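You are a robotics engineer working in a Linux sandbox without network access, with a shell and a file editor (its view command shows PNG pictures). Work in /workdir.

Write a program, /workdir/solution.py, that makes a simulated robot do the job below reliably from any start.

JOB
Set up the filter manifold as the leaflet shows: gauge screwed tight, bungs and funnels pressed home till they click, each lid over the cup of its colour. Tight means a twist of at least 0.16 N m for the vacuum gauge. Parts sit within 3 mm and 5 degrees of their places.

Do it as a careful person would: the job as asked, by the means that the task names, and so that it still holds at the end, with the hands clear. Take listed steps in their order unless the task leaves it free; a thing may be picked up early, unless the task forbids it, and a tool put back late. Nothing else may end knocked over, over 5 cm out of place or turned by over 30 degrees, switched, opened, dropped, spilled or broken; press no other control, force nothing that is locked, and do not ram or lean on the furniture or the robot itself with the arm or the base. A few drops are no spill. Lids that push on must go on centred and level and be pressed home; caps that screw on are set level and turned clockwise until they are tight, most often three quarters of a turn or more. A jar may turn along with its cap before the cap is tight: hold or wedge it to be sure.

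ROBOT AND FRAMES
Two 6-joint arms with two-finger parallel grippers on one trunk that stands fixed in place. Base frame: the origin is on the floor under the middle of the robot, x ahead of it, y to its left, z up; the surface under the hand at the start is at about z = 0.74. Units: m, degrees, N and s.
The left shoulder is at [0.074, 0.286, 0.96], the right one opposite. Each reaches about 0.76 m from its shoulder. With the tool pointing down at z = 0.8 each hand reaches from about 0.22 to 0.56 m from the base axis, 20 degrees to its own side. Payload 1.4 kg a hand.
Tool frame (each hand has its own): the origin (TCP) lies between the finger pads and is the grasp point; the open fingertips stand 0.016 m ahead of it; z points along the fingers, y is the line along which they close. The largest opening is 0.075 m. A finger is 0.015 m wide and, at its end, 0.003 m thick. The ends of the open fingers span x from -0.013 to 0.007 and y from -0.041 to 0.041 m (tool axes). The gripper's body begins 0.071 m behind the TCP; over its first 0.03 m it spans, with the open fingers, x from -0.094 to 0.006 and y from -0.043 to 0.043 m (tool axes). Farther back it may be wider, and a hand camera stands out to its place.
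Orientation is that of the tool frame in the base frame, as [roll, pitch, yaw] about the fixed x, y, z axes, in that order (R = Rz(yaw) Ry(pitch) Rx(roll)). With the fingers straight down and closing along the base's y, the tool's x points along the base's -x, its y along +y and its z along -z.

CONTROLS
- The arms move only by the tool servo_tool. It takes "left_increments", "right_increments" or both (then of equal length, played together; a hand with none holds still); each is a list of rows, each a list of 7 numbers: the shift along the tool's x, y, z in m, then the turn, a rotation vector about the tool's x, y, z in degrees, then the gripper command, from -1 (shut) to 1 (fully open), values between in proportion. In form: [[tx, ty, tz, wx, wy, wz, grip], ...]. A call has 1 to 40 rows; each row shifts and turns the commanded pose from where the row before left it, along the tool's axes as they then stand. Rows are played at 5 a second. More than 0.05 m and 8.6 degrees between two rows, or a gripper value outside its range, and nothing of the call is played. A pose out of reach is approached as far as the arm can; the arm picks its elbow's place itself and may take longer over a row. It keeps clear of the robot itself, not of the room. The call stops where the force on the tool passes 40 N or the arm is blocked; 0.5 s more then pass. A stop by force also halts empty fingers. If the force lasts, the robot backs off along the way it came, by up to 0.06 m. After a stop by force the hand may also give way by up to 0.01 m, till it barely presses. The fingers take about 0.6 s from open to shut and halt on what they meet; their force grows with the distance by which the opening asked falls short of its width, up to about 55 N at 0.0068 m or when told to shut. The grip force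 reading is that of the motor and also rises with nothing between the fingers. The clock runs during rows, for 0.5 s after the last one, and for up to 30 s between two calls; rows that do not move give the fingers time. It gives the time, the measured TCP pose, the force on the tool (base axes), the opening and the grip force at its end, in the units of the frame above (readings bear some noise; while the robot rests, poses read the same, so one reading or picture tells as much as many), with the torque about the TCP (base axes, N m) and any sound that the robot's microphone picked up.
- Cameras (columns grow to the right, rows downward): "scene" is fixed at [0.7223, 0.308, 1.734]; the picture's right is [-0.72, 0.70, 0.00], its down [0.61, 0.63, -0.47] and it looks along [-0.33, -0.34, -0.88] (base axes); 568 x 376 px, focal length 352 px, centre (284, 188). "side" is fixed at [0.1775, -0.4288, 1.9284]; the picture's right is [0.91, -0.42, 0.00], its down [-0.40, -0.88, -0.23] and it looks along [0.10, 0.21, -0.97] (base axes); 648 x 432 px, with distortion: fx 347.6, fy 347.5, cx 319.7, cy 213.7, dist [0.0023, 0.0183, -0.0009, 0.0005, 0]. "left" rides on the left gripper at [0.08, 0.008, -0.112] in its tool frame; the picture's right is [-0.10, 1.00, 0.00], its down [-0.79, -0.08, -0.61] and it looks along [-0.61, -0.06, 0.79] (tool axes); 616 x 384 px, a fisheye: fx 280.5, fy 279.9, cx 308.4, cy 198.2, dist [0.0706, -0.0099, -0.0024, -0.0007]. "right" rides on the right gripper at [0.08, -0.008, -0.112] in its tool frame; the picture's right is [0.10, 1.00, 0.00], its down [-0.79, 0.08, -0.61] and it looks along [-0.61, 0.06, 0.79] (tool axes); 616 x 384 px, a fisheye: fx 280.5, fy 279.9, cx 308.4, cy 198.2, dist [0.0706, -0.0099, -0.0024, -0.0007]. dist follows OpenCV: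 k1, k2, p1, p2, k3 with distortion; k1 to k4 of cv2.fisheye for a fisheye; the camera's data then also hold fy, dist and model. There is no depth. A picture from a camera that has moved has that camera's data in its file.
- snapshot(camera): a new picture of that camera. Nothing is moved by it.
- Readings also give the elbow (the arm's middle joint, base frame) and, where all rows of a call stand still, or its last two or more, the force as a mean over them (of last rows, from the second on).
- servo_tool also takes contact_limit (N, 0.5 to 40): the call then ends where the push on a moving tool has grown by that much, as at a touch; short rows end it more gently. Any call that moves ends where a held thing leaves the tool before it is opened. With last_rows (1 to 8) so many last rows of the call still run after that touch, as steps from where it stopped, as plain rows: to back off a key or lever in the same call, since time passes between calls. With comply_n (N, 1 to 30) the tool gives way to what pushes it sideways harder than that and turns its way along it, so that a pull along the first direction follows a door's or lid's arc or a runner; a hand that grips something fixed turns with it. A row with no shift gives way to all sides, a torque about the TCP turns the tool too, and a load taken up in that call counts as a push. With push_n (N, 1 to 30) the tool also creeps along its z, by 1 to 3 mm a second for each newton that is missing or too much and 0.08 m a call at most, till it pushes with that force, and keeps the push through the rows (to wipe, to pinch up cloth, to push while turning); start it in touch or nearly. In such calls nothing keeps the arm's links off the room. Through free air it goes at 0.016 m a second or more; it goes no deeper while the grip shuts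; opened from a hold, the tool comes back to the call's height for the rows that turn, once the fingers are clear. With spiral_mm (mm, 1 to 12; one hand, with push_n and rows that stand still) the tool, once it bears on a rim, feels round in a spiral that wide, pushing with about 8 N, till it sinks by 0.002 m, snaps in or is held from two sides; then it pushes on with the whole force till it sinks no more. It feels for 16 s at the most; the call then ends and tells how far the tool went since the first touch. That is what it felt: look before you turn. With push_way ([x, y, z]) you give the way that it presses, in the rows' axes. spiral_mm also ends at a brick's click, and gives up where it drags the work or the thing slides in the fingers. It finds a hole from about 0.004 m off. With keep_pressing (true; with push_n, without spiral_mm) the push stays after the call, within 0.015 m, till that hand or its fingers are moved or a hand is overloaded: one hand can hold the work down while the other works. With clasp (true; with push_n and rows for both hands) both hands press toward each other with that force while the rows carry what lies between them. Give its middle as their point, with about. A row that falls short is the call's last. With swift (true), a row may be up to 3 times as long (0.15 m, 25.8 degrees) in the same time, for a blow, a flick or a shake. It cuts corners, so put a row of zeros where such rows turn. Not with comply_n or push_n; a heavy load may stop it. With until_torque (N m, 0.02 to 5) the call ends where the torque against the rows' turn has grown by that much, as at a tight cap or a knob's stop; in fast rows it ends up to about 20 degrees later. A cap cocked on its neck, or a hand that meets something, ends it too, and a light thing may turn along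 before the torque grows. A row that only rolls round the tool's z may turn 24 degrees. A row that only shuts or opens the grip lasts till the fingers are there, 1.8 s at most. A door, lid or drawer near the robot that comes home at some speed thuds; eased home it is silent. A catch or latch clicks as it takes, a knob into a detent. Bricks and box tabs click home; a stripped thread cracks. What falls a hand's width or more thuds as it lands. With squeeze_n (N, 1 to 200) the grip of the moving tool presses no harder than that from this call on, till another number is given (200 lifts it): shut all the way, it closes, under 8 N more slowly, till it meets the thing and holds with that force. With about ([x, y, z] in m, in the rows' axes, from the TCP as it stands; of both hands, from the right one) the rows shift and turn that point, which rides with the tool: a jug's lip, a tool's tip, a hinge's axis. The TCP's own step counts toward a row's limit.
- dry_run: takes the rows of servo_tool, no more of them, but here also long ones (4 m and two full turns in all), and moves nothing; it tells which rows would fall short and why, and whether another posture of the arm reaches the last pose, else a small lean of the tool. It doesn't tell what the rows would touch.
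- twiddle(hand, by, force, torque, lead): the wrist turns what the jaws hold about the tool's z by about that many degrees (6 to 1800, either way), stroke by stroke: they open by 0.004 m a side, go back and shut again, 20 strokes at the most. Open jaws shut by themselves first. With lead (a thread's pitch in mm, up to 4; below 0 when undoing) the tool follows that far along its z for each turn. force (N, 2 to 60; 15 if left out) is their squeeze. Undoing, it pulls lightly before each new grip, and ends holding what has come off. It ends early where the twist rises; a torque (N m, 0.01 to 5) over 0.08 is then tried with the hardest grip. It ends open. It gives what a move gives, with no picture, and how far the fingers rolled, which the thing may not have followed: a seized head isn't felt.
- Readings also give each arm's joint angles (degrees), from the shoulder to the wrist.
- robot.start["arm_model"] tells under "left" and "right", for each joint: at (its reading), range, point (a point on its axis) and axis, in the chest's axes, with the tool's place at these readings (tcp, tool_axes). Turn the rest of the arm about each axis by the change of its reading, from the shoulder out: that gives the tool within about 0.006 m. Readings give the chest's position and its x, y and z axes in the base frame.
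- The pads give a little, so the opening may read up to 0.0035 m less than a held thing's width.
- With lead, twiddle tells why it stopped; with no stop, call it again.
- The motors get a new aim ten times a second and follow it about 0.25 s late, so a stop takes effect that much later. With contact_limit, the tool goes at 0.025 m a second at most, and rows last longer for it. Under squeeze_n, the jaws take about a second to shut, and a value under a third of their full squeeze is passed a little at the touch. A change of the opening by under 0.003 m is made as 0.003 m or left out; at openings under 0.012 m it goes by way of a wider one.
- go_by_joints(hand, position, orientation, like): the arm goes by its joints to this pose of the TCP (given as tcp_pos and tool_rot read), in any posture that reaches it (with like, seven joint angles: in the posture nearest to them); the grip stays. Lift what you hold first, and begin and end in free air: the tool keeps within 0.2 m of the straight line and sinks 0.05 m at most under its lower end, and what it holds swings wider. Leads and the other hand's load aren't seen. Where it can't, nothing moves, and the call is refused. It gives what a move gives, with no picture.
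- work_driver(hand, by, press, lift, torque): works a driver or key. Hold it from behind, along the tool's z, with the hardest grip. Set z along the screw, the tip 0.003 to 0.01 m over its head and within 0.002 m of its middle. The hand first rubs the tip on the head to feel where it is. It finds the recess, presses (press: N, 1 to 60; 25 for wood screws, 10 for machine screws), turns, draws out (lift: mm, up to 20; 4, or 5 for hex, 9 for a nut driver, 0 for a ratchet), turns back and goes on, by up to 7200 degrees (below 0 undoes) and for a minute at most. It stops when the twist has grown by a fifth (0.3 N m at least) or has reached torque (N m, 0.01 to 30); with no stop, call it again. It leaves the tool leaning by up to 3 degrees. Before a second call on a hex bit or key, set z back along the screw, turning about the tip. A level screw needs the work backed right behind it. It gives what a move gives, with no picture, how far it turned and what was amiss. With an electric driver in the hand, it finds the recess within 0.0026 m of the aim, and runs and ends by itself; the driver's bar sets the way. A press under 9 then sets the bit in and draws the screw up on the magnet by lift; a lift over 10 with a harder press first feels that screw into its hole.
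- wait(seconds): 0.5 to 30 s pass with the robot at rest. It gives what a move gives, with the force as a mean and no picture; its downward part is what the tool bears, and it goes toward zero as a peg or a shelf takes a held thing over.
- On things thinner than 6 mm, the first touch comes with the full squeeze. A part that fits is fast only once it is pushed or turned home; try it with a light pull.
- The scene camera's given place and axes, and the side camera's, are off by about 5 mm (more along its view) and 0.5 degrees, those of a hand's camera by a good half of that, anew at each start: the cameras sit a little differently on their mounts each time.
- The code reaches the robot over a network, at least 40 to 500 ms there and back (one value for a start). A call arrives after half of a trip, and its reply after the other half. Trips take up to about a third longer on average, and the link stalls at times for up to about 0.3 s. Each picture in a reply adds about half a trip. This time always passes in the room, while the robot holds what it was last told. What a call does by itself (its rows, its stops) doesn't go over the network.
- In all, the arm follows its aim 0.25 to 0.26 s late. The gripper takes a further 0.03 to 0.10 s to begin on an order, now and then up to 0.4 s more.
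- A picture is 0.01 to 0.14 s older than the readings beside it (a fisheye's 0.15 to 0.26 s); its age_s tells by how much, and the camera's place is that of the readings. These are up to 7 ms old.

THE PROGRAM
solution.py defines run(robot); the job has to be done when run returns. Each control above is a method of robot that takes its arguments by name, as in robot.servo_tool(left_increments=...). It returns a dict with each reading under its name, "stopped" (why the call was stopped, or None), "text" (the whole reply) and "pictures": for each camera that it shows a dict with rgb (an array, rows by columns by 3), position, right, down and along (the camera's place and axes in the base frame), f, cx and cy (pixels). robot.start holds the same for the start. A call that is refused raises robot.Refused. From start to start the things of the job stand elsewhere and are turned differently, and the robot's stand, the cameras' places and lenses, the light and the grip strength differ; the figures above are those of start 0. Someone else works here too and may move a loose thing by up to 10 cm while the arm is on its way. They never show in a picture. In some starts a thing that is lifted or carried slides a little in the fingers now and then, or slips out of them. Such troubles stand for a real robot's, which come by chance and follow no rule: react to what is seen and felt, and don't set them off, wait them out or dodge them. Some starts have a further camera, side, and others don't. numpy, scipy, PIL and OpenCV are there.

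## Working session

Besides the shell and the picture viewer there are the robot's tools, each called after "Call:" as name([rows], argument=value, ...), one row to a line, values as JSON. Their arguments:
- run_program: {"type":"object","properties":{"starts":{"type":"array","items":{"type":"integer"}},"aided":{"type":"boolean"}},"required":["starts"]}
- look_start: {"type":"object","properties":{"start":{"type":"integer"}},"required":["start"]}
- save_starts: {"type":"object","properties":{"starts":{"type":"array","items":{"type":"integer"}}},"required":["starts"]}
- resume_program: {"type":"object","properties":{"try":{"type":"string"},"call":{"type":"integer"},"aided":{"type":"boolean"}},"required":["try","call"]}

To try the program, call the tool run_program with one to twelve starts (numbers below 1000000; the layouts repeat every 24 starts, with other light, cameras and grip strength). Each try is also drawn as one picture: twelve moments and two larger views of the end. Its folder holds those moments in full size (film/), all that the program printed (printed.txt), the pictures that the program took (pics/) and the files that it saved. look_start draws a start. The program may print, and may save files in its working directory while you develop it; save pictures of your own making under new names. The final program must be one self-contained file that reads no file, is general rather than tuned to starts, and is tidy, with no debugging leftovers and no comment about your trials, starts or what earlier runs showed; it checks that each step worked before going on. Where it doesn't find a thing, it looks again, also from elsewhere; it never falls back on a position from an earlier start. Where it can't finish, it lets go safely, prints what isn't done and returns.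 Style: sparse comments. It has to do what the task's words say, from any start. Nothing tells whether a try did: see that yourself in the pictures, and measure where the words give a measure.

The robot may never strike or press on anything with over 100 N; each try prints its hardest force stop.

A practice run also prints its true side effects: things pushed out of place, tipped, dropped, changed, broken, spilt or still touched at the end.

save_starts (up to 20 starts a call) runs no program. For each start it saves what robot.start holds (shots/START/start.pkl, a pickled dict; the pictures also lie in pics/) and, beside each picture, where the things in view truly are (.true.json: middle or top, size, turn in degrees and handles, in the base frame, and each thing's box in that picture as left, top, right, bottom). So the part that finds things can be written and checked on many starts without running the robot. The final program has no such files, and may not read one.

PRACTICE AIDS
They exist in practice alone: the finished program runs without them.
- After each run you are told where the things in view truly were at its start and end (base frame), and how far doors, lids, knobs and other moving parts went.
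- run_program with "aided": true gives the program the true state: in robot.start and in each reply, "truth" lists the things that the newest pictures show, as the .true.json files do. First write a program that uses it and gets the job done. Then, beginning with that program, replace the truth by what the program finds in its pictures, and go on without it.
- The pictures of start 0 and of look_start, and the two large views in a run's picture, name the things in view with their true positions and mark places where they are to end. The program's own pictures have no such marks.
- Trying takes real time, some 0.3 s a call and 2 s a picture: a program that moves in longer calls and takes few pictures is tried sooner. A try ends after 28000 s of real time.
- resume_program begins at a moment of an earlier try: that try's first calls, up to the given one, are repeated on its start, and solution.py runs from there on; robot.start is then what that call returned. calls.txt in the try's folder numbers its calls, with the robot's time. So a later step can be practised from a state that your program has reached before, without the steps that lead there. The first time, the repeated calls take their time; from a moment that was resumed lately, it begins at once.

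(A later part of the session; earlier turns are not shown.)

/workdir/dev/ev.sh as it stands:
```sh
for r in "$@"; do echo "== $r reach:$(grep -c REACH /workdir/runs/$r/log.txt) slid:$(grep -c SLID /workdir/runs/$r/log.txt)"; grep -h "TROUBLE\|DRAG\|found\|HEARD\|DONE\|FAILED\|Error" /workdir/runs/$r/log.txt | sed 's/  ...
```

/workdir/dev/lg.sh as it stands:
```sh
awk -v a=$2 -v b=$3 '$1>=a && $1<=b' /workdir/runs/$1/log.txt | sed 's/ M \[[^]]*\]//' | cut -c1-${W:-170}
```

```bash
cd /workdir && ls runs/036_start132 runs/036_start141 && cd dev && export OMP_NUM_THREADS=1 OPENBLAS_NUM_THREADS=1 && N=14 sh ev.sh $(cd ../runs; ls -d 036*) | cut -c1-200; cat ../runs/036*/printed.txt | head
```

```text
runs/036_start132:
cal.pkl
calls.pkl
calls.txt
film.png
fit_059_sight.jpg
fit_061_sight.jpg
fit_071_inspect.jpg
fit_073_inspect.jpg
fit_076_inspect.jpg
fit_172_sight.jpg
fit_174_sight.jpg
fit_196_refit.jpg
fit_214_sight.jpg
fit_216_sight.jpg
fit_237_inspect.jpg
fit_240_inspect.jpg
fit_263_sight.jpg
fit_265_sight.jpg
fit_282_inspect.jpg
fit_284_inspect.jpg
fit_325_sight.jpg
fit_327_sight.jpg
fit_336_inspect.jpg
fit_339_refit.jpg
fit_361_sight.jpg
fit_363_sight.jpg
fit_370_sight.jpg
fit_381_inspect.jpg
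fit_395_sight.jpg
fit_397_sight.jpg
fit_409_inspect.jpg
fit_423_sight.jpg
fit_425_sight.jpg
fit_432_inspect.jpg
fit_434_inspect.jpg
fit_444_inspect.jpg
fit_458_sight.jpg
fit_460_sight.jpg
fit_471_inspect.jpg
fit_473_inspect.jpg
fit_483_inspect.jpg
fit_485_inspect.jpg
fit_487_inspect.jpg
fit_493_inspect.jpg
fit_495_inspect.jpg
fit_497_inspect.jpg
fit_504_inspect.jpg
fit_547_sight.jpg
fit_549_sight.jpg
fit_558_inspect.jpg
fit_560_inspect.jpg
fit_566_inspect.jpg
fit_580_sight.jpg
fit_582_sight.jpg
fit_591_inspect.jpg
fit_594_inspect.jpg
fit_598_inspect.jpg
fit_602_inspect.jpg
fit_621_sight.jpg
fit_623_sight.jpg
fit_631_inspect.jpg
fit_633_inspect.jpg
fit_637_inspect.jpg
fit_676_sight.jpg
fit_678_sight.jpg
fit_726_sight.jpg
fit_728_sight.jpg
fit_738_inspect.jpg
fit_750_sight.jpg
fit_752_sight.jpg
fit_762_inspect.jpg
fit_775_sight.jpg
fit_777_sight.jpg
fit_786_inspect.jpg
fit_787_inspect.jpg
fit_789_inspect.jpg
fit_791_inspect.jpg
fixed.pkl
log.txt
looks.pkl
printed.txt
solution.py

runs/036_start141:
cal.pkl
calls.pkl
calls.txt
film.png
fit_059_sight.jpg
fit_061_sight.jpg
fit_070_inspect.jpg
fit_072_inspect.jpg
fit_074_inspect.jpg
fit_129_sight.jpg
fit_131_sight.jpg
fit_157_sight.jpg
fit_159_sight.jpg
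fit_167_inspect.jpg
fit_169_inspect.jpg
fit_190_sight.jpg
fit_192_sight.jpg
fit_221_sight.jpg
fit_223_sight.jpg
fit_230_sight.jpg
fit_237_sight.jpg
fit_248_sight.jpg
fit_255_sight.jpg
fit_266_sight.jpg
fit_276_sight.jpg
fit_327_sight.jpg
fit_329_sight.jpg
fit_337_inspect.jpg
fit_349_sight.jpg
fit_351_sight.jpg
fit_362_inspect.jpg
fit_374_sight.jpg
fit_376_sight.jpg
fit_390_inspect.jpg
fit_403_sight.jpg
fit_405_sight.jpg
fit_413_inspect.jpg
fit_415_inspect.jpg
fit_422_inspect.jpg
fit_434_sight.jpg
fit_436_sight.jpg
fit_448_inspect.jpg
fit_451_inspect.jpg
fit_461_inspect.jpg
fit_476_sight.jpg
fit_478_sight.jpg
fit_486_inspect.jpg
fit_488_inspect.jpg
fit_495_inspect.jpg
fit_506_sight.jpg
fit_508_sight.jpg
fit_513_sight.jpg
fit_523_inspect.jpg
fit_525_inspect.jpg
fit_527_inspect.jpg
fit_548_sight.jpg
fit_550_sight.jpg
fit_558_sight.jpg
fit_572_inspect.jpg
fit_574_inspect.jpg
fit_576_inspect.jpg
fit_619_sight.jpg
fit_621_sight.jpg
fit_650_sight.jpg
fit_652_sight.jpg
fit_662_inspect.jpg
fit_678_sight.jpg
fit_680_sight.jpg
fit_690_inspect.jpg
fit_702_sight.jpg
fit_704_sight.jpg
fit_711_inspect.jpg
fit_712_inspect.jpg
fit_714_inspect.jpg
fit_716_inspect.jpg
fixed.pkl
log.txt
looks.pkl
printed.txt
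solution.py
== 036_start132 reach:0 slid:1
196 350 TROUBLE a bung is not where it was
202 359  found  bung at 404.4 29.0 754.0 tilt 0 {}
339 561 TROUBLE a support is not where it was
345 572  found  support at 407.9 34.9 759.5 tilt 58 {}
504 788 DRAG  disc at 770.7 -407.2 745.0 tilt 0 -45.2 6.8 0.0
518 812  found  disc at 733.6 -399.6 745.0 tilt 0 {}
518 812 DRAG  disc at 733.6 -399.6 745.0 tilt 0 -49.5 7.3 -0.0
533 840  found  disc at 694.4 -395.4 745.0 tilt 0 {}
792 1212 DONE cpu 132 []
== 036_start133 reach:1 slid:4
592 961 DONE cpu 88 []
== 036_start134 reach:0 slid:2
582 961 DONE cpu 77 []
== 036_start135 reach:0 slid:1
611 886 DONE cpu 82 []
== 036_start136 reach:0 slid:2
155 323 TROUBLE a bung is not where it was
161 334  found  bung at 341.9 169.6 754.0 tilt 0 {}
589 948 DONE cpu 74 []
== 036_start137 reach:0 slid:6
350 596 DRAG  disc at 721.7 -479.1 745.0 tilt 0 -48.3 13.1 -0.0
368 626  found  disc at 682.7 -470.9 745.0 tilt 0 {}
377 639 TROUBLE the fingers missed a disc
381 644 TROUBLE a disc has moved
383 648 DRAG  disc at 696.4 -473.5 745.0 tilt 0 -48.2 13.2 -0.0
397 674  found  disc at 661.2 -463.9 745.0 tilt 0 {}
412 694 TROUBLE the fingers missed a disc
425 712 TROUBLE the fingers missed a disc
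429 716 TROUBLE a disc has moved
440 732 TROUBLE the fingers missed a disc
444 737 TROUBLE a disc has moved
446 741 DRAG  disc at 696.0 -476.6 745.0 tilt 0 -48.2 13.4 -0.0
460 766  found  disc at 658.4 -469.7 745.0 tilt 0 {}
687 1121 DONE cpu 88 []
== 036_start138 reach:0 slid:7
121 169 TROUBLE a gauge would not go in
394 601 TROUBLE a support is not where it was
400 610  found  support at 274.8 -179.2 759.5 tilt 58 {}
566 832 TROUBLE  6 (left hand): the held thing left the tool
572 840  found  funnel at 716.4 316.6 767.7 tilt 90 {}
797 1151 DONE cpu 119 []
== 036_start139 reach:0 slid:3
613 976 DONE cpu 75 []
== 036_start140 reach:0 slid:4
165 315 TROUBLE a bung is not where it was
171 325  found  bung at 331.5 31.5 754.0 tilt 0 {}
582 880 DONE cpu 99 []
== 036_start141 reach:0 slid:4
282 525 TROUBLE a support would not go in
717 1218 DONE cpu 114 []
== 036_start142 reach:0 slid:0
123 254 TROUBLE a bung is not where it was
129 262  found  bung at 551.9 -312.0 754.0 tilt 0 {}
380 592 DRAG  disc at 729.7 -607.7 745.0 tilt 0 -28.6 13.1 0.0
399 620  found  disc at 708.1 -598.7 745.0 tilt 0 {}
399 620 DRAG  disc at 708.1 -598.7 745.0 tilt 0 -41.5 19.1 0.0
418 648  found  disc at 673.2 -583.8 745.0 tilt 0 {}
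418 648 DRAG  disc at 673.2 -583.8 745.0 tilt 0 -45.4 21.0 -0.0
432 672  found  disc at 636.1 -570.2 745.0 tilt 0 {}
657 978 DONE cpu 107 []
== 036_start143 reach:0 slid:2
51 111 TROUBLE a gauge is not where it was
61 135  found  gauge at 522.7 -323.7 758.5 tilt 0 {}
623 1193 DONE cpu 89 []
```

```bash
cd /workdir/dev && W=190 sh lg.sh 036_start137 345 480 | cut -c1-190 | head -190
```

```text
347 592   withdraw p 480.4 -168.1 884.6 F [-4.7, -1.9, -0.6] gap 39.8 
350 596   inspect ('disc', 2) True 0.0 0.0 0.0 tilt 0.1 q 0.82 true 
350 596 DRAG  disc at 721.7 -479.1 745.0 tilt 0 -48.3 13.1 -0.0
352 601   refit disc 2.6 2.6 1.7 q 0.91
355 604   refit disc -0.5 -1.1 1.7 q 0.73
360 611   press 3 p 715.6 -474.6 761.9 F [4.0, -1.3, 0.0] gap 0.0  
361 612   press 3 p 719.0 -475.4 759.8 F [-5.6, 1.8, 5.0] gap 0.0  
362 614   press 3 p 720.0 -476.0 759.7 F [-4.1, -0.5, 5.9] gap 0.0  
363 618   withdraw p 694.0 -468.9 756.4 F [5.1, -0.6, 6.2] gap 0.0 
364 619 SEARCH {('disc', None): 1}
368 626  found  disc at 682.7 -470.9 745.0 tilt 0 {}
368 626 CARRY right  disc at 682.7 -470.9 745.0 tilt 0 pitch 36 roll -3 cost 0.6 -> ('disc', 1) pitch 36 roll 4 cost 0.5 grip (40, 1.5, 12, 0, 0) cpu 57
370 628   refit disc -0.8 3.7 -2.1 q 0.66
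372 631   refit disc -1.5 -0.3 -0.9 q 0.68
374 633   refit disc -1.6 -1.6 -0.0 q 0.68
377 639 TROUBLE the fingers missed a disc p 675.0 -465.2 758.7 F [-4.3, 1.4, 0.1] gap 54.6 
377 639   withdraw p 675.0 -465.2 758.7 F [-4.3, 1.4, 0.1] gap 54.6 
379 643 CARRY right  disc at 678.7 -469.1 745.0 tilt 0 pitch 36 roll -3 cost 0.6 -> ('disc', 1) pitch 36 roll 4 cost 0.5 grip (40, 1.5, 12, 0, 0) cpu 58
381 644   refit disc 17.7 -4.4 -0.3 q 0.67
381 644 TROUBLE a disc has moved p 673.5 -467.7 832.0 F [-8.3, 2.8, 0.2] gap 56.6 
381 644   withdraw p 673.5 -467.7 832.0 F [-8.3, 2.8, 0.2] gap 56.6 
383 648 DRAG  disc at 696.4 -473.5 745.0 tilt 0 -48.2 13.2 -0.0
385 653   refit disc 6.4 0.7 1.8 q 0.84
387 656   refit disc 0.0 0.5 2.0 q 0.76
389 659   press 3 p 697.0 -468.5 764.1 F [0.3, 0.1, 1.2] gap 0.0  
390 661   press 3 p 700.0 -469.6 760.3 F [1.0, 0.2, 5.0] gap 0.0  
391 662   press 3 p 700.3 -470.1 759.8 F [-5.2, 0.6, 4.7] gap 0.0  
392 666   withdraw p 674.0 -463.2 756.3 F [3.7, -0.4, 7.2] gap 0.0 
393 668 SEARCH {('disc', None): 1}
397 674  found  disc at 661.2 -463.9 745.0 tilt 0 {}
397 674 CARRY right  disc at 661.2 -463.9 745.0 tilt 0 pitch 30 roll -3 cost 0.3 -> ('disc', 1) pitch 30 roll 4 cost 0.4 grip (40, 1.5, 12, 0, 0) cpu 60
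399 677   refit disc -2.2 1.0 -1.6 q 0.65
401 679   refit disc 0.5 0.6 -1.0 q 0.62
404 683   settle 3 left -0.6 0.4 -2.2
405 683   refit disc -0.9 -0.5 1.0 q 0.69
409 687   refit disc 0.0 -1.0 1.1 q 0.67
412 694 TROUBLE the fingers missed a disc p 653.9 -461.6 763.9 F [3.0, -1.0, -0.5] gap 54.2 
412 694   withdraw p 653.9 -461.6 763.9 F [3.0, -1.0, -0.5] gap 54.2 
414 697 CARRY right  disc at 658.6 -463.7 745.0 tilt 0 pitch 42 roll -13 cost 0.4 -> ('disc', 1) pitch 42 roll 4 cost 0.7 grip (40, 1.5, 12, 0, 0) cpu 61
416 699   refit disc 1.9 -7.5 -0.5 q 0.59
419 702   refit disc -2.5 2.4 -1.4 q 0.69
425 712 TROUBLE the fingers missed a disc p 650.2 -470.4 755.6 F [-0.7, -0.3, 0.4] gap 54.6 
425 712   withdraw p 650.2 -470.4 755.6 F [-0.7, -0.3, 0.4] gap 54.6 
427 715 CARRY right  disc at 658.1 -468.9 745.0 tilt 0 pitch 30 roll -4 cost 0.2 -> ('disc', 1) pitch 30 roll 4 cost 0.4 grip (40, 1.5, 12, 0, 0) cpu 61
429 716   refit disc 19.4 -2.4 -0.7 q 0.66
429 716 TROUBLE a disc has moved p 652.9 -468.2 833.1 F [4.2, -0.8, 1.5] gap 54.2 
429 716   withdraw p 652.9 -468.2 833.1 F [4.2, -0.8, 1.5] gap 54.2 
431 720 CARRY right  disc at 677.4 -471.2 745.0 tilt 0 pitch 36 roll -3 cost 0.6 -> ('disc', 1) pitch 36 roll 4 cost 0.5 grip (40, 1.5, 12, 0, 0) cpu 61
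433 721   refit disc 1.0 1.3 -1.6 q 0.62
435 724   refit disc -1.1 0.4 -1.1 q 0.67
437 726   refit disc -1.1 -0.4 -0.3 q 0.66
440 732 TROUBLE the fingers missed a disc p 671.9 -467.5 757.9 F [-0.3, 0.3, -0.7] gap 53.8 
440 732   withdraw p 671.9 -467.5 757.9 F [-0.3, 0.3, -0.7] gap 53.8 
442 736 CARRY right  disc at 676.3 -469.9 745.0 tilt 0 pitch 36 roll -3 cost 0.6 -> ('disc', 1) pitch 36 roll 4 cost 0.5 grip (40, 1.5, 12, 0, 0) cpu 62
444 737   refit disc 19.8 -6.6 0.8 q 0.64
444 737 TROUBLE a disc has moved p 667.7 -467.8 824.8 F [8.1, -1.9, -0.6] gap 56.6 
444 737   withdraw p 667.7 -467.8 824.8 F [8.1, -1.9, -0.6] gap 56.6 
446 741 DRAG  disc at 696.0 -476.6 745.0 tilt 0 -48.2 13.4 -0.0
448 746   refit disc 4.8 0.2 1.3 q 0.86
450 748   refit disc -1.0 0.5 2.0 q 0.74
452 752   press 3 p 692.8 -471.4 762.1 F [5.6, 0.0, -0.1] gap 0.0  
453 753   press 3 p 697.3 -473.8 759.5 F [-6.5, 0.9, 5.4] gap 0.0  
454 755   press 3 p 697.3 -474.1 759.6 F [-2.0, 0.4, 4.8] gap 0.0  
455 758   withdraw p 671.4 -466.7 756.8 F [4.1, -1.0, 6.7] gap 0.0 
456 760 SEARCH {('disc', None): 1}
460 766  found  disc at 658.4 -469.7 745.0 tilt 0 {}
460 766 CARRY right  disc at 658.4 -469.7 745.0 tilt 0 pitch 42 roll -14 cost 0.4 -> ('disc', 1) pitch 42 roll 4 cost 0.7 grip (40, 1.5, 12, 0, 0) cpu 65
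462 769   refit disc -1.2 1.5 -2.4 q 0.64
464 772   refit disc -1.9 0.5 -1.3 q 0.67
467 776   shut p 648.6 -467.8 756.3 F [0.5, 0.6, 0.3] gap 38.6 
471 782   sight -8.5 0.3 -0.9 q 0.72 
473 784   sight -2.7 -0.3 -1.2 q 0.67 
475 787   press 3.5 p 463.0 -79.7 876.5 F [-0.2, 0.0, 0.5] gap 38.6  above 1.2
476 789   press 3.5 p 463.2 -79.0 875.5 F [-1.4, -0.6, 6.1] gap 38.2  above 0.3
476 789   withdraw p 463.2 -79.0 875.5 F [-1.4, -0.6, 6.1] gap 38.2 
480 796   inspect ('disc', 1) True 0.0 0.0 0.0 tilt 0.2 q 0.80 true 
```

View /workdir/runs/036_start137/film.png

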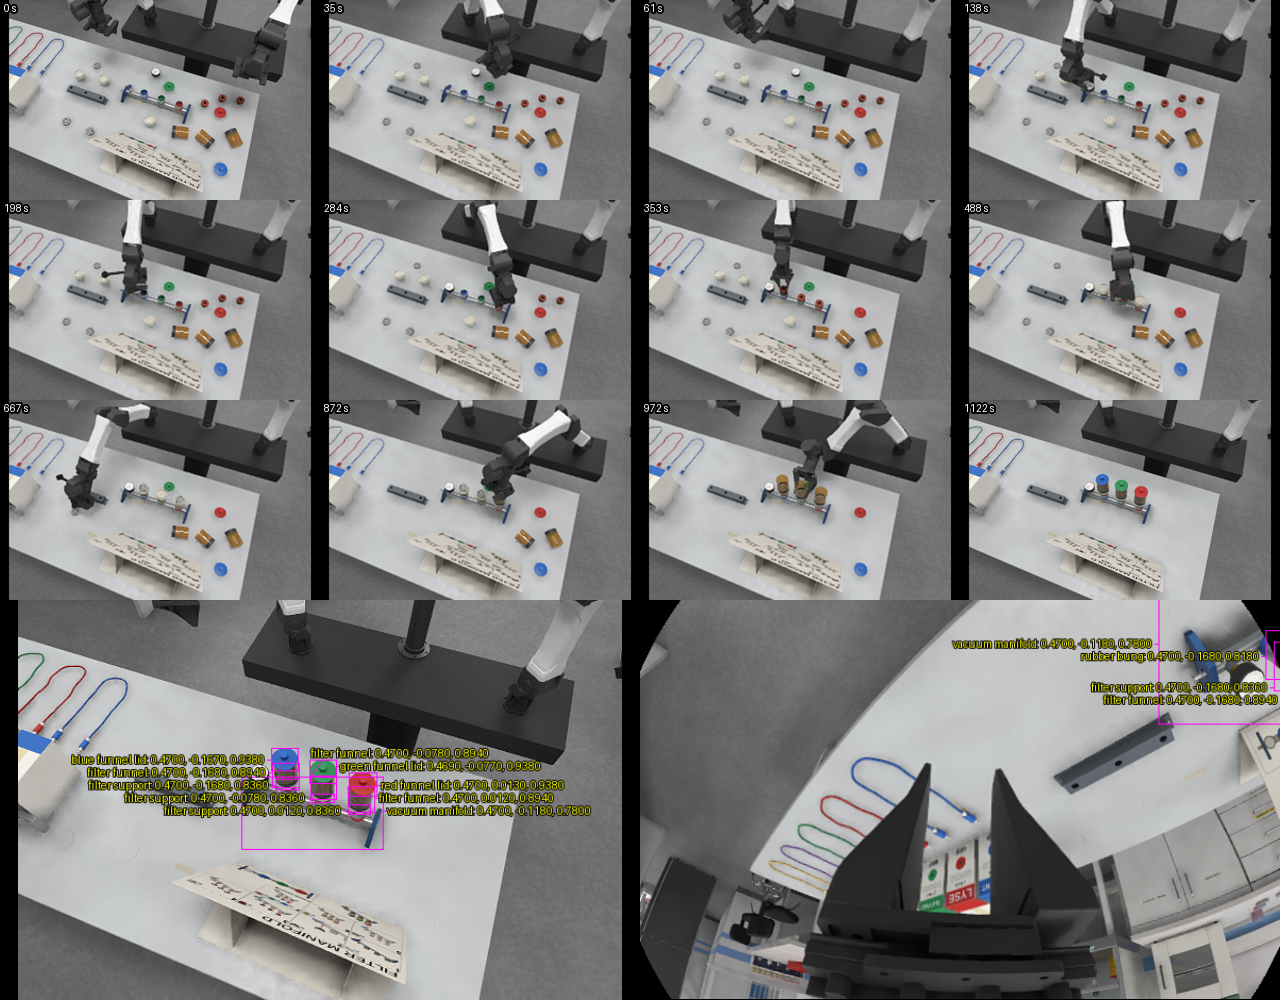

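```bash
cd /workdir/runs && grep -H "TROUBLE" 03[1346]_*/log.txt | sed -E 's/^([^/]*)\/log.txt:[0-9]+ [0-9]+ TROUBLE +/\1 /; s/ p [0-9].*//' | awk '{r=$1; $1=""; c[$0]++; s[$0]=s[$0]" "substr(r,10)} END{for(k in c) print c[k], k, "::", s[k]}' | sort -rn | cut -c1-220
```

```text
12  a support is not where it was ::  101 103 111 125 130 130 130 130 130 130 132 138
9  a bung is not where it was ::  100 105 97 118 127 132 136 140 142
7  a funnel would not go in ::  96 98 111 118 122 126 131
6  a funnel was not found ::  104 104 104 112 112 129
5  the fingers missed a disc ::  97 137 137 137 137
4  a support was not found ::  111 130 130 130
4  a funnel is out of reach ::  112 112 112 112
4  a disc has moved ::  97 137 137 137
3  a gauge is not where it was ::  108 115 143
3  a funnel is not where it was ::  109 109 129
3  a funnel is not at its place ::  112 124 129
2  stopped in row 6 (left hand): the held thing left the tool; the commanded pose is now the measured one ::  104 138
2  a support would not go in ::  102 141
2  a lid is not where it was ::  110 123
2  a bung is not at its place ::  97 97
1  the hand is held up ::  110
1  something nearby has moved ::  97
1  no headway ::  103
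1  a lid has moved ::  128
1  a gauge would not go in ::  138
1  a funnel has moved ::  107
1  a disc is not where it was ::  122
1  a bung would not go in ::  126
1  a bung sits askew ::  97
```

```bash
cd /workdir && cat src/g_plan.py
```

```text
# ---------------------------------------------------------------- keeping clear

def hand_balls():
    """Balls that fill the shut hand: place and radius, the room that each needs (mm), and its finger's side."""
    balls = []
    for z in (16, 10, 3, -6, -15, -25, -35, -45, -55, -64):
        low, high, thickness = (np.interp(z, FINGER[:, 0], column) for column in FINGER.T[1:])
        spots = [(x, thickness) for x in np.linspace(low, high, int((high - low) / 14) + 2)] + [(low, 0), (high, 0)]
        balls += [(x, side * y, z, 0, 2.5 - 0.06 * z, side) for x, y in spots for side in (-1, 1)]
    balls += [(*spot, 14, 7, 0) for spot in box((-84, -57, -31, -4), (-32, -11, 11, 32), (-78, -98))]
    balls += [(-44, 0, z, 33, 8, 0) for z in (-120, -145, -170, -190)]
    balls += [(x, 0, -128, 14, 5, 0) for x in (5, 28, 50, 70)] + [(92, y, -126, 22, 6, 0) for y in (-8, 8)]
    return np.array(balls) / [1000, 1000, 1000, 1000, 1000, 1]


BALLS = hand_balls()
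# The forearm's and the wrist's balls, as shares of the last three joints' points and of the wrist motor's axis.
LINKS = np.array([(1 - s, s, 0, 0) for s in np.linspace(0.3, 1, 7)]
                 + [(0, 0.5, 0.5, 0), (0, 0, 1, 0.035), (0, 0, 1, 0.075)])
RADII = np.r_[BALLS[:, 3], [0.044] * len(LINKS)]
NEEDS = np.r_[BALLS[:, 4], [0.008] * len(LINKS)]
HOVER = 0.07


def arm_balls(arm, q, gap):
    p, R, joints, axes = arm.chain(q)
    local = BALLS[:, :3] + np.multiply.outer(gap, BALLS[:, 5:] * Y / 2)
    links = LINKS @ np.concatenate([joints[:, 2:5], SIDE[arm.hand] * axes[:, 4:5]], 1)
    return np.concatenate([p[:, None] + local @ R.transpose(0, 2, 1), links], 1)


def clearance(points, bodies, reach, floor=TABLE - 0.003):
    """How far each point is from the floor and from the bodies; right up to the given reach."""
    least = (points[..., 2] - floor).ravel()
    reach, spots = np.broadcast_to(reach, points.shape[:-1]).ravel(), points.reshape(-1, 3)
    low, high = np.float32(spots.T - reach).copy(), np.float32(spots.T + reach).copy()
    for body in bodies:
        corners = np.float32(body.corners)[:, :, None]
        near = np.nonzero(np.all((high > corners.min(0)) & (low < corners.max(0)), 0))[0]
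        if len(near):
            least[near] = np.minimum(least[near], body.distance(spots[near]))
    return least.reshape(points.shape[:-1])


def slack(arm, q, bodies, floor=TABLE - 0.003, gap=None):
    """For each posture, the room that the arm and its load have to spare."""
    points, sizes = arm_balls(arm, q, arm.gap if gap is None else gap), RADII + NEEDS
    if arm.held:
        p, R = arm.fk(q)
        points = np.concatenate([points, p[:, None] + arm.held.corners[::2] @ R.transpose(0, 2, 1)], 1)
        sizes = np.r_[sizes, np.zeros(points.shape[1] - len(sizes))]
    return np.min(clearance(points, [TRUNK, *bodies], sizes + 0.03, floor) - sizes, 1)


def raised(arm, q):
    """Postures above and behind the given one, the nearest first."""
    p, R = arm.fk(q)
    lift, back = np.array([(z, r) for z in (0, 0.04, 0.08, 0.13, 0.19, 0.26) for r in (0, 0.07, 0.16)]).T[:, :, None]
    shifts = lift * Z - back * unit(flat(p - shoulder(arm.hand)))
    postures = [arm.reach(p + shift, R, 4) for shift in sorted(shifts, key=norm)]
    low, high = limits(arm.zero)
    return np.clip(postures, low + [2, 2, 28, 2, 2, 2], high - 2)


def find_path(arm, goal, bodies):
    """Postures that lead to the goal, well above the bench except near both ends."""
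    start = arm.joints
    ends = arm.fk(np.array([start, goal]))[0]
    given = np.minimum(slack(arm, np.array([start, goal]), bodies), 0.004) - 0.003

    def free(q):
        away = norm(arm.fk(q)[0][:, None] - ends)
        floor = TABLE - 0.003 + np.clip(0.4 * away.min(1, keepdims=True) - 0.01, 0, 0.06)
        return slack(arm, q, bodies, floor) > np.minimum((given + 0.2 * away).min(1), 0.02)

    nodes = np.vstack([raised(arm, q) for q in (start, (start + goal) / 2, goal)])
    nodes = np.vstack([start, goal, nodes[free(nodes)]])
    marks = arm_balls(arm, nodes, arm.gap)[:, ::12]
    lengths = norm(marks[:, None] - marks).max(2) + 0.01
    checked = set()
    while True:
        total, onward = dijkstra(lengths, indices=1, return_predecessors=True)
        if np.isinf(total[0]):
            raise Trouble("no free way for the arm")
        path = [0]
        while path[-1] != 1:
            path.append(onward[path[-1]])
        legs = set(zip(path, path[1:])) - checked
        if not legs:
            return nodes[path[1:]]
        for a, b in legs:
            if free(np.linspace(nodes[a], nodes[b], int(lengths[a, b] / 0.012) + 2)).all():
                checked.add((a, b))
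            else:
                lengths[a, b] = lengths[b, a] = 0


# ---------------------------------------------------------------- choosing grasps

# Where each kind can be held: width, height of the fingers' lowest point and depth in the fingers (mm),
# the tool's roll and a cost. Rolled by 90 degrees, the fingers reach farthest and pinch a support's near edge.
GRIPS = {"gauge": [(48, 16, 4, 0, 0), (48, 17, 9, 0, 1)],
         "bung": [(38, 18.5, 11, 0, 0), (27, 1, 11, 0, 1)],
         "support": [(54, 35, 7, 0, 0), (54, 39, 10, 0, 0.6), (54, 38, 7, -15, 1), (54, 38, 7, 15, 1),
                     (25, 33, 26, 90, 3)],
         "disc": [(40, 1.5, 12, 0, 0)],
         "funnel": [(55.5, 45, 0, 0, 0), (55.5, 30, 0, 0, 0.1), (55.5, 58, 8, 0, 0.4), (55.5, 4, 0, 0, 1)],
         "lid": [(17.5, 13, 8, 0, 0), (58, 2, 10, 0, 1)]}
HOP = 1.5
STROKE_STEP = 6


class Grasps:
    """Tool poses in a part's frame: one row for each grip and lean, one column for each heading."""

    def __init__(self, kind):
        width, floor, depth, roll, self.cost, lean = np.transpose(
            [(*grip, lean) for grip in GRIPS[kind] for lean in range(-180, 180, 6)
             if grip[3] < 90 or 66 <= abs(lean) <= 78])
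        height = floor + (16 - depth) * abs(np.cos(np.radians(lean))) + 6 * abs(np.sin(np.radians(lean)))
        self.width, self.slant = width / 1000, np.where(roll < 90, 0.7, 1)[:, None]
        self.R = tool(np.arange(0, 360, 12), lean[:, None]) @ turn(2, roll[:, None])
        self.p = (height[:, None, None] * Z - depth[:, None, None] * self.R[..., 2]) / 1000


GRASPS = {kind: Grasps(kind) for kind in GRIPS}


def opening(width, R):
    """The gap that leaves room round a part; the hand's height is least certain."""
    return np.minimum(width + 0.014 + 0.012 * R[..., 2, 1] ** 2, OPEN)


def way_out(p, R):
    """The way along which open fingers come free: upward, and away from the robot's beam."""
    up = Z + X * np.clip((0.22 - p[..., :1]) / 0.04, 0, 1)
    return unit(up - R[..., 1] * np.sum(up * R[..., 1], -1, keepdims=True))


def posture_costs(arm, p, R, rise=0.0, slant=0.7):
    """How awkward each tool pose is for the arm; infinite where it is out of reach."""
    q, margin = arm.ik(p, R)
    above, spare = arm.ik(p + rise * Z, R)
    margin = np.min([margin, spare, above[..., 3] + 80], 0)
    cost = (0.4 * (angle(R[..., 2], -Z) / 45) ** 2 + 3 * R[..., 2, 1] ** 2 + 0.1 * (q[..., 5] / 100) ** 2
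            + 0.2 * (q[..., 4] / 60 - 1.5) ** 2 + 0.3 * np.maximum(1 - margin / 6, 0) ** 2)
    return np.where((margin > 1) & (R[..., 2, 2] < 0.2) & (abs(R[..., 2, 1]) < slant), cost, np.inf)


def room_costs(arm, p, R, gap, body, others, blindness=1):
    """How cramped the hand is at each pose round the body, and on its way there."""
    balls, way = arm_balls(arm, arm.ik(p, R)[0], gap), way_out(p, R)[:, None]
    others, room = [TRUNK, *around(others, body.p, 0.3)], np.full(len(p), 3.0)
    for lift in np.linspace(0, HOVER, 4):
        alive = room > 1
        spare = clearance(balls[alive] + lift * way[alive], others, RADII + 3 * NEEDS) - RADII
        room[alive] = np.minimum(room[alive], np.min(spare / NEEDS, 1, initial=3))
    room[clearance(balls, [body], 0.002).min(1) < 0.001] = 0
    blind = clearance(np.linspace(p + R @ arm.mount[0], body.middle, 10)[1:-2], others, 0.002).min(0) < 0.001
    return np.where(room > 1, (3 - room) ** 2 / 2 + blindness * blind, np.inf)


def view_costs(arm, p, R, point):
    """How far beyond the near edge of the hand's picture the point lies at each tool pose."""
    seen = (np.einsum("...i,...ij", point - p, R) - arm.mount[0]) @ arm.mount[1]
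    return 0.4 * np.maximum(np.degrees(np.arctan2(-seen[..., 1], seen[..., 2])) - 35, 0)


class Stop:
    """A part at one pose, with each arm's best way to hold it there by each grasp."""

    def __init__(self, arms, body, others, rise=0.0, watched=()):
        self.arms, self.body, self.grasps = arms, body, GRASPS[body.kind]
        frame = turn(2, heading(body.axis)) @ turn(1, angle(body.axis, Z))
        self.p, self.R = body.p + self.grasps.p @ frame.T, frame @ self.grasps.R
        costs = np.full((len(arms), *self.p.shape[:2]), np.inf)
        for arm, cost in zip(arms, costs):
            least = posture_costs(arm, self.p, self.R, rise, self.grasps.slant)
            least += sum(view_costs(arm, self.p, self.R, point) for point in watched)
            rank = least.argsort(1).argsort(1)
            for first, last in ((0, 1), (1, 5), (5, 99)):
                todo = np.nonzero((rank >= first) & (rank < last) & (least < cost.min(1, keepdims=True) - 0.05))
                gaps = opening(self.grasps.width[todo[0]], self.R[todo])
                cost[todo] = least[todo] + room_costs(arm, self.p[todo], self.R[todo], gaps, body, others)
        self.costs, self.headings = costs.min(2) + self.grasps.cost / 2, costs.argmin(2)

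    def hold(self, choice):
        """Arm, width and tool pose for an index into the costs."""
        hand, grasp = np.unravel_index(choice, self.costs.shape)
        pose = grasp, self.headings[hand, grasp]
        return self.arms[hand], self.grasps.width[grasp], self.p[pose], self.R[pose]


def longest_stroke(arms, body, grip_at, gap, others):
    """The arm and the tool frames that turn an upright part farthest clockwise in one grasp."""
    strokes = []
    for arm, lean in ((arm, lean) for arm in arms for lean in (0, 12, 24, 36)):
        R = tool(heading(body.p - shoulder(arm.hand)) + np.arange(108, -109, -STROKE_STEP), lean)
        p = np.tile(body.p + grip_at, (len(R), 1))
        bad = np.isinf(posture_costs(arm, p, R)) | (room_costs(arm, p, R, gap, body, others, blindness=0) > 0.3)
        for run in np.split(np.arange(len(R)), np.nonzero(bad)[0]):
            strokes.append((np.sum(~bad[run]) / (1 + lean / 8), arm, R[run[~bad[run]]]))
    _, arm, frames = max(strokes, key=lambda stroke: stroke[0])
    if len(frames) < 6:
        raise Trouble(f"no room to turn the {body.kind}")
    return arm, frames


def free_spots(bench, others, count):
    """Roomy spots on the table, within both arms' reach where possible."""
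    spots = BENCH[::3, ::3].reshape(-1, 3)
    inside = -np.max(spots[:, :2] @ bench.area.equations[:, :2].T + bench.area.equations[:, 2], 1)
    spots = spots[(inside > -0.01) & (spots[:, 0] > 0.25)]
    room = np.minimum(clearance(spots + 0.03 * Z, others, 0.1, 0), 0.09)
    reaches = np.array([norm(flat(spots - shoulder(hand))) for hand in SIDE])
    worth = np.where(room > 0.05, room - 0.3 * np.maximum(reaches.max(0), 0.5) - np.maximum(reaches.min(0), 0.42), -9)
    chosen = []
    while len(chosen) < count and worth.max() > -9:
        chosen.append(spots[worth.argmax()])
        worth[norm(spots - chosen[-1]) < 0.06] = -9
    return chosen


def best_route(start, relays, goal, direct=True):
    """The cost and the stops of the cheapest way to carry a part, with a new grasp at each stop."""
    stops = [start, *relays, goal]
    costs = np.array([stop.costs.ravel() for stop in stops])
    links = np.nan_to_num(np.min(costs[:, None] + costs, 2) + HOP, posinf=0)
    links[-1, 0] *= direct
    total, onward = dijkstra(links, indices=len(stops) - 1, return_predecessors=True)
    route = [0]
    while onward[route[-1]] >= 0:
        route.append(onward[route[-1]])
    return total[0], [stops[i] for i in route]


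def find_drag(arms, part, others):
    """The arm, the tool pose and the shift by which a fingertip draws a part toward a spot within grasp."""
    arm = min(arms, key=lambda arm: norm(part.p - shoulder(arm.hand)))
    bearing = heading(part.p - shoulder(arm.hand))
    yaw, pitch, roll = np.reshape(np.meshgrid(range(-18, 19, 6), range(30, 76, 3), [60, 84, 102]), (3, -1))
    R = np.concatenate([tool(bearing + yaw, pitch) @ turn(2, side * roll) for side in (-1, 1)])
    heights = part.corners[:, 2]
    p = part.corners[heights > heights.max() - 0.001].mean(0) - R @ FINGERTIP
    reaching = np.minimum(*(arm.ik(p + lift * Z, R)[1] for lift in (-0.006, 0.03))) > 2
    p, R = p[reaching], R[reaching]
    for length in (0.05, 0.08, 0.11, 0.14) if len(p) else ():
        for veer in (0, 20, -20, 40, -40, 60, -60):
            steps = np.linspace(0, -length * turn(2, bearing + veer)[:, 0], 8)
            if (clearance(part.middle + steps[2:], others, 0.06, 0).min() > part.shape.size + 0.006
                    and Stop(arms, part.at(part.p + steps[-2]), others).costs.min() < HOP):
                room = np.minimum.accumulate([np.where(margin > 1, slack(arm, q, others, gap=0), -1)
                                              for q, margin in (arm.ik(p + step, R) for step in steps)])
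                last = np.sum(room.max(1) > 0) - 1
                if last > 1:
                    best = np.argmax(np.minimum(room[last], 0.005) - 0.001 * R[:, 2, 2])
                    return arm, p[best], R[best], steps[last]
    return None


def table_poses(bench, part, tilt, count):
    """The part at this tilt on so many free spots, and the bodies to keep clear of."""
    others = without(bench.bodies, part) + [bench.slot(*place) for place in PLACES if place not in bench.seated]
    return [(resting(part.kind, spot, tilt, yaw, part.colour), others)
            for spot in free_spots(bench, others, count) for yaw in range(0, 360, 30 if tilt % 180 else 360)]


def relay_poses(bench, part):
    """Where a part is set down for a new grasp: upright, or else lying."""
    lying = [tilt for tilt in RESTS[part.kind] if tilt % 180]
    return table_poses(bench, part, 0, 6), table_poses(bench, part, lying[0], 3)


def find_route(bench, start, goal, direct=True):
    """The direct way if it is easy, else one by way of the table."""
    relays = []
    cost, route = best_route(start, relays, goal, direct)
    for enough, poses in zip((2 * HOP + 0.3, 3 * HOP + 1), relay_poses(bench, start.body)):
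        if cost > enough:
            relays += [Stop(start.arms, *pose) for pose in poses]
            cost, route = best_route(start, relays, goal, direct)
    return cost, route


def find_turn(bench, start):
    """A stop on the table with an overturned part as near to upright as one grasp can bring it."""
    for tilt in (18, 36, 54, 72, 78, 84, *range(90, 181, 18)) if np.isfinite(start.costs.min()) else ():
        stops = [Stop(start.arms, *pose) for pose in table_poses(bench, start.body, tilt, 2)]
        costs = [np.min(start.costs + stop.costs) for stop in stops]
        if np.isfinite(costs).any():
            return stops[np.argmin(costs)]
    return None


def find_rests(bench, arm):
    """Poses on the table that the held part can be given, each with the tool's frame; the easiest first."""
    rests = []
    for pose, others in sum(relay_poses(bench, arm.held), []):
        R = pose.R @ turn(2, np.arange(0, 360, 12)) @ arm.held.R.T
        p = pose.p - R @ arm.held.p
        costs = posture_costs(arm, p, R, slant=1) + room_costs(arm, p, R, opening(arm.gap, R), pose, others)
        if np.isfinite(costs.min()):
            rests.append((costs.min() + HOP * (1 - pose.axis[2]), pose, R[costs.argmin()]))
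    return [rest[1:] for rest in sorted(rests, key=lambda rest: rest[0])]
```

```bash
cd /workdir && cat src/d_arm.py
```

```text
# ---------------------------------------------------------------- arms

# How far the readings may be off: joint zeros and play (degrees), sag (degrees per m of lever),
# and the seats of the camera and of the shoulder (m, radians).
ZERO_SPREAD = np.array([0.6, 0.6, 0.6, 2.5, 2.5, 2.5])
PLAY_SPREAD = np.array([0.1, 0.05, 0.05, 0.12, 0.12, 0.12])
SAG, SAG_SPREAD = np.array([0, 0.5, 0.5, 5, 4, 0]), np.array([0, 0.8, 0.8, 2.5, 3, 0])
MOUNT_SPREAD = np.repeat([0.0003, 0.003], 3)
BASE_SPREAD = np.array([0.01, 0.007, 0.004, 0.005, 0.017, 0])
HAND_MASS_AT = np.array([-0.04, 0, -0.12])
EMPTY = 0.008


class Trouble(Exception):
    """A step did not go as planned."""


class Arm:
    """One arm; poses and joint angles are the true ones, with the readings' errors taken out."""

    def __init__(self, robot, hand):
        self.robot, self.hand = robot, hand
        self.reply = robot.start
        self.grip = 2 * self.gap / OPEN - 1
        self.errors = np.zeros((4, 6))
        self.held = self.white = None
        self.heard = ""
        view = View(robot.snapshot(camera=hand)["pictures"][hand])
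        p, R = self.read_pose()
        self.mount = (view.p - p) @ R, R.T @ view.R

    @property
    def gap(self):
        return self.reply[self.hand + "_finger_gap"]

    def read_pose(self):
        return (np.array(self.reply[self.hand + "_tcp_pos"]),
                Rotation.from_euler("xyz", self.reply[self.hand + "_tool_rot"], degrees=True).as_matrix())

    def read_joints(self):
        return ik(self.hand, *self.read_pose())[0]

    def levers(self, q):
        p, R, points, axes = chain(self.hand, q)
        return np.cross((p + R @ HAND_MASS_AT)[..., None, :] - points, axes)[..., 2]

    @property
    def zero(self):
        return ZERO_SPREAD * self.errors[0]

    def bias(self, q):
        return self.zero + (SAG + SAG_SPREAD * self.errors[1]) * self.levers(q)

    def base(self):
        shift, rotation = (BASE_SPREAD * self.errors[3]).reshape(2, 3)
        R = spin(rotation)
        return shoulder(self.hand) + shift - R @ shoulder(self.hand), R

    def chain(self, q):
        shift, B = self.base()
        p, R, points, axes = chain(self.hand, q)
        return p @ B.T + shift, B @ R, points @ B.T + shift, axes @ B.T

    def fk(self, q):
        return self.chain(q)[:2]

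    def ik(self, p, R):
        shift, B = self.base()
        return ik(self.hand, (p - shift) @ B, B.T @ R, self.zero)

    def reach(self, p, R, spare=0.8):
        """Joint angles for a pose, with the tool leaning outward if it has to."""
        leans = spin(np.outer(np.radians(np.arange(45)), np.cross(unit(flat(p - shoulder(self.hand))), Z)))
        q, margin = self.ik(p, leans @ R)
        return q[np.argmax(np.minimum(margin, spare))]

    @property
    def joints(self):
        q = self.read_joints()
        return q + self.bias(q)

    @property
    def pose(self):
        return self.fk(self.joints)

    def place_view(self, view):
        """Sets the view's pose; returns its change with the arm's errors and with the view's joint play."""
        p, R, points, axes = self.chain(view.joints + self.bias(view.joints) + PLAY_SPREAD * view.play)
        shift, rotation = (MOUNT_SPREAD * self.errors[2]).reshape(2, 3)
        view.p, view.R = p + R @ (shift + spin(rotation) @ self.mount[0]), R @ spin(rotation) @ self.mount[1]
        joint = np.radians(np.concatenate([np.cross(axes, view.p - points), axes], 1).T)
        mount = np.block([[R, -skew(view.p - p) @ R], [0 * R, R]])
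        base = np.block([[np.eye(3), -skew(view.p - points[0])], [0 * R, np.eye(3)]])
        sag = joint * SAG_SPREAD * self.levers(view.joints)
        return np.hstack([joint * ZERO_SPREAD, sag, mount * MOUNT_SPREAD, base * BASE_SPREAD]), joint * PLAY_SPREAD

    def view_of(self, picture):
        view = View(picture)
        view.arm, view.joints, view.play = self, self.read_joints(), np.zeros(6)
        self.place_view(view)
        return view

    def snapshot(self):
        return self.view_of(self.robot.snapshot(camera=self.hand)["pictures"][self.hand])

    def look(self):
        view = self.snapshot()
        view.cover(Body("hand", *self.pose, shape=gripper(self.gap)))
        return view

    @property
    def clicked(self):
        return self.heard.rfind("snap") > self.heard.rfind("pop")

    @property
    def laden(self):
        return bool(self.held) and self.gap > EMPTY

    @property
    def load(self):
        p, R = self.pose
        return self.held.at(p + R @ self.held.p, R @ self.held.R)

    def hold(self, body):
        p, R = self.pose
        self.held = body.at((body.p - p) @ R, R.T @ body.R)

    def check_load(self, view):
        """Follows the held part if the view shows that it has slid; a disc's outline is too vague for that."""
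        if not self.laden:
            raise Trouble("a part has slipped out")
        load, (p, R) = self.load, self.pose
        if load.kind == "disc":
            return load
        seen = locate(view, [load.tilted(R[:, 1], tilt) for tilt in (0, -9, 9)], (), 0.012, [4, 0.5, 4, 1, 3, 1], R)
        if seen.quality < 0.58:
            swings = [load.tilted(R[:, 1], tilt, p) for tilt in range(-90, 91, 15)]
            swung = locate(view, swings, (), 0.012, [4, 0.5, 4, 1, 6, 1], R)
            seen = swung if swung.quality > seen.quality + 0.12 else seen
        still = fit([view], [self.load], (), [0.2] * 6)
        if seen.quality > max(still + 0.15, AGREEING):
            if norm(seen.middle - load.middle) > 0.002 or angle(seen.axis, load.axis) > 2.5:
                self.hold(seen)
        return self.load

    def bringing(self, target, R, shift):
        """The tool pose, turned much like R, that puts the held part at a shift from the target."""
        if angle(R @ self.held.axis, target.axis) > 25:
            raise Trouble(f"a {target.kind} has swung round in the fingers")
        R = align(R @ self.held.axis, target.axis) @ R
        return target.p + shift - R @ self.held.p, R

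    def find_mount(self, views):
        """Places the camera on the hand by the outline of the open fingers."""
        fingers = Body("hand", np.zeros(3), np.eye(3), shape=gripper(OPEN))
        for view in views:
            view.p, view.R = self.mount
        slide(views, [fingers], (), grid(0.01, 0.0005) @ self.mount[1].T, solid=False)
        for _ in range(2):
            fit(views, [fingers], (), [2, 2, 2, 0.05, 0.05, 0.05], pivot=np.zeros(3), solid=False)
        views[0].cover(fingers)
        self.mount = (self.mount[0] - fingers.p) @ fingers.R, fingers.R.T @ self.mount[1]
        for view in views:
            view.free = views[0].free
            self.place_view(view)

    def find_white(self, views):
        spots = grid(0.2, 0.01) * [1, 2, 0] + [0.45, -0.25, TABLE]
        self.white = np.median(np.concatenate([sample(v.rgb, v.project(spots[v.shows(spots)])) for v in views]), 0)

    def servo(self, rows, **options):
        """Plays the rows and tells whether the torque asked for ended them."""
        for first in range(0, len(rows), 40):
            chunk = [[*map(float, row), float(np.clip(self.grip, -1, 1))] for row in rows[first:first + 40]]
            try:
                self.reply = self.robot.servo_tool(**{self.hand + "_increments": chunk}, **options)
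            except self.robot.Refused as refusal:
                raise Trouble(str(refusal)) from refusal
            self.heard += str(self.reply.get("heard") or "")
            stopped = self.reply["stopped"]
            if stopped and "torque grew" in stopped:
                return True
            if stopped:
                self.held = None if "left the tool" in stopped else self.held
                raise Trouble(stopped)
        return False

    def set_gap(self, gap, **options):
        self.grip = 2 * gap / OPEN - 1
        self.servo(np.zeros((2, 6)), **options)

    def pressing(self, force):
        return {"push_n": force, "push_way": (-self.read_pose()[1][2]).tolist()}

    def press(self, force, seconds):
        self.servo(np.zeros((round(5 * seconds), 6)), **self.pressing(force))

    def follow(self, path, step=0.045, **options):
        """Goes through the joint angles of the path, by at most step a row."""
        knots = np.concatenate([[self.joints], path])
        fine = blend(knots, np.linspace(0, len(knots) - 1, 20 * len(knots)))
        p, R = self.fk(fine)
        twist = np.degrees(norm(rotvec(R[:-1].transpose(0, 2, 1) @ R[1:])))
        effort = np.cumsum(np.r_[0, np.maximum(norm(np.diff(p, axis=0)) / step, twist / 7.8) + 1e-9])
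        q = blend(fine, np.interp(np.linspace(0, effort[-1], int(effort[-1]) + 2), effort, np.arange(len(fine))))
        p, R, _, _ = chain(self.hand, q - self.bias(q - self.bias(q)))
        rows = np.hstack([np.einsum("nji,nj->ni", R[:-1], np.diff(p, axis=0)),
                          np.degrees(rotvec(R[:-1].transpose(0, 2, 1) @ R[1:]))])
        return self.servo(np.vstack([rows, np.zeros(6)]), **options)

    def line(self, p, R=None, step=0.02, **options):
        """Goes straight to a pose."""
        here, facing = self.pose
        shares = np.linspace(0, 1, 9)[1:, None]
        turns = spin(shares * rotvec(facing.T @ (facing if R is None else R)))
        return self.follow(list(map(self.reach, here + shares * (p - here), facing @ turns)), step, **options)

    def ease(self):
        """Rises until the hand no longer bears on anything, and tells whether it had to."""
        rises = 0
        while self.reply[self.hand + "_ft_force"][2] > (4 if rises else 7) and rises < 5:
            self.line(self.pose[0] + 0.003 * Z)
            rises += 1
        return rises > 0

    def settle(self, p, R, within=0.0008):
        """Goes to a pose in spite of the joints' friction and overshoot; tells whether it touched down early."""
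        R, gain, touched = self.fk(self.reach(p, R))[1], 1.0, False
        for _ in range(7):
            here, facing = self.pose
            way, length = unit(p - here), norm(p - here)
            if norm((p - here) * [1, 1, 0.6]) < within / gain and norm(rotvec(facing.T @ R)) < 20 * within:
                break
            self.line(here + gain * max(0.65 * length, length - 0.001) * way, R, 0.01)
            covered = (self.pose[0] - here) @ way
            if self.ease():
                p, touched = flat(p) + max(p[2], self.pose[0][2] + 0.001) * Z, True
            elif length > 0.009 and covered < 0.3 * length:
                raise Trouble("the hand is held up")
            elif covered > 1.5 * length + 0.001:
                gain *= 0.65
        return touched

    def lower(self, force, depth):
        """Sinks by at most this depth and tells whether the hand or its load came to bear on something."""
        floor, height = self.pose[0][2] - depth, np.inf
        while floor < self.pose[0][2] < height - 0.002:
            height = self.pose[0][2]
            self.press(force, 0.8)
        return self.pose[0][2] > floor


def blend(rows, at):
    return np.stack([np.interp(at, np.arange(len(rows)), column) for column in np.transpose(rows)], -1)
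```

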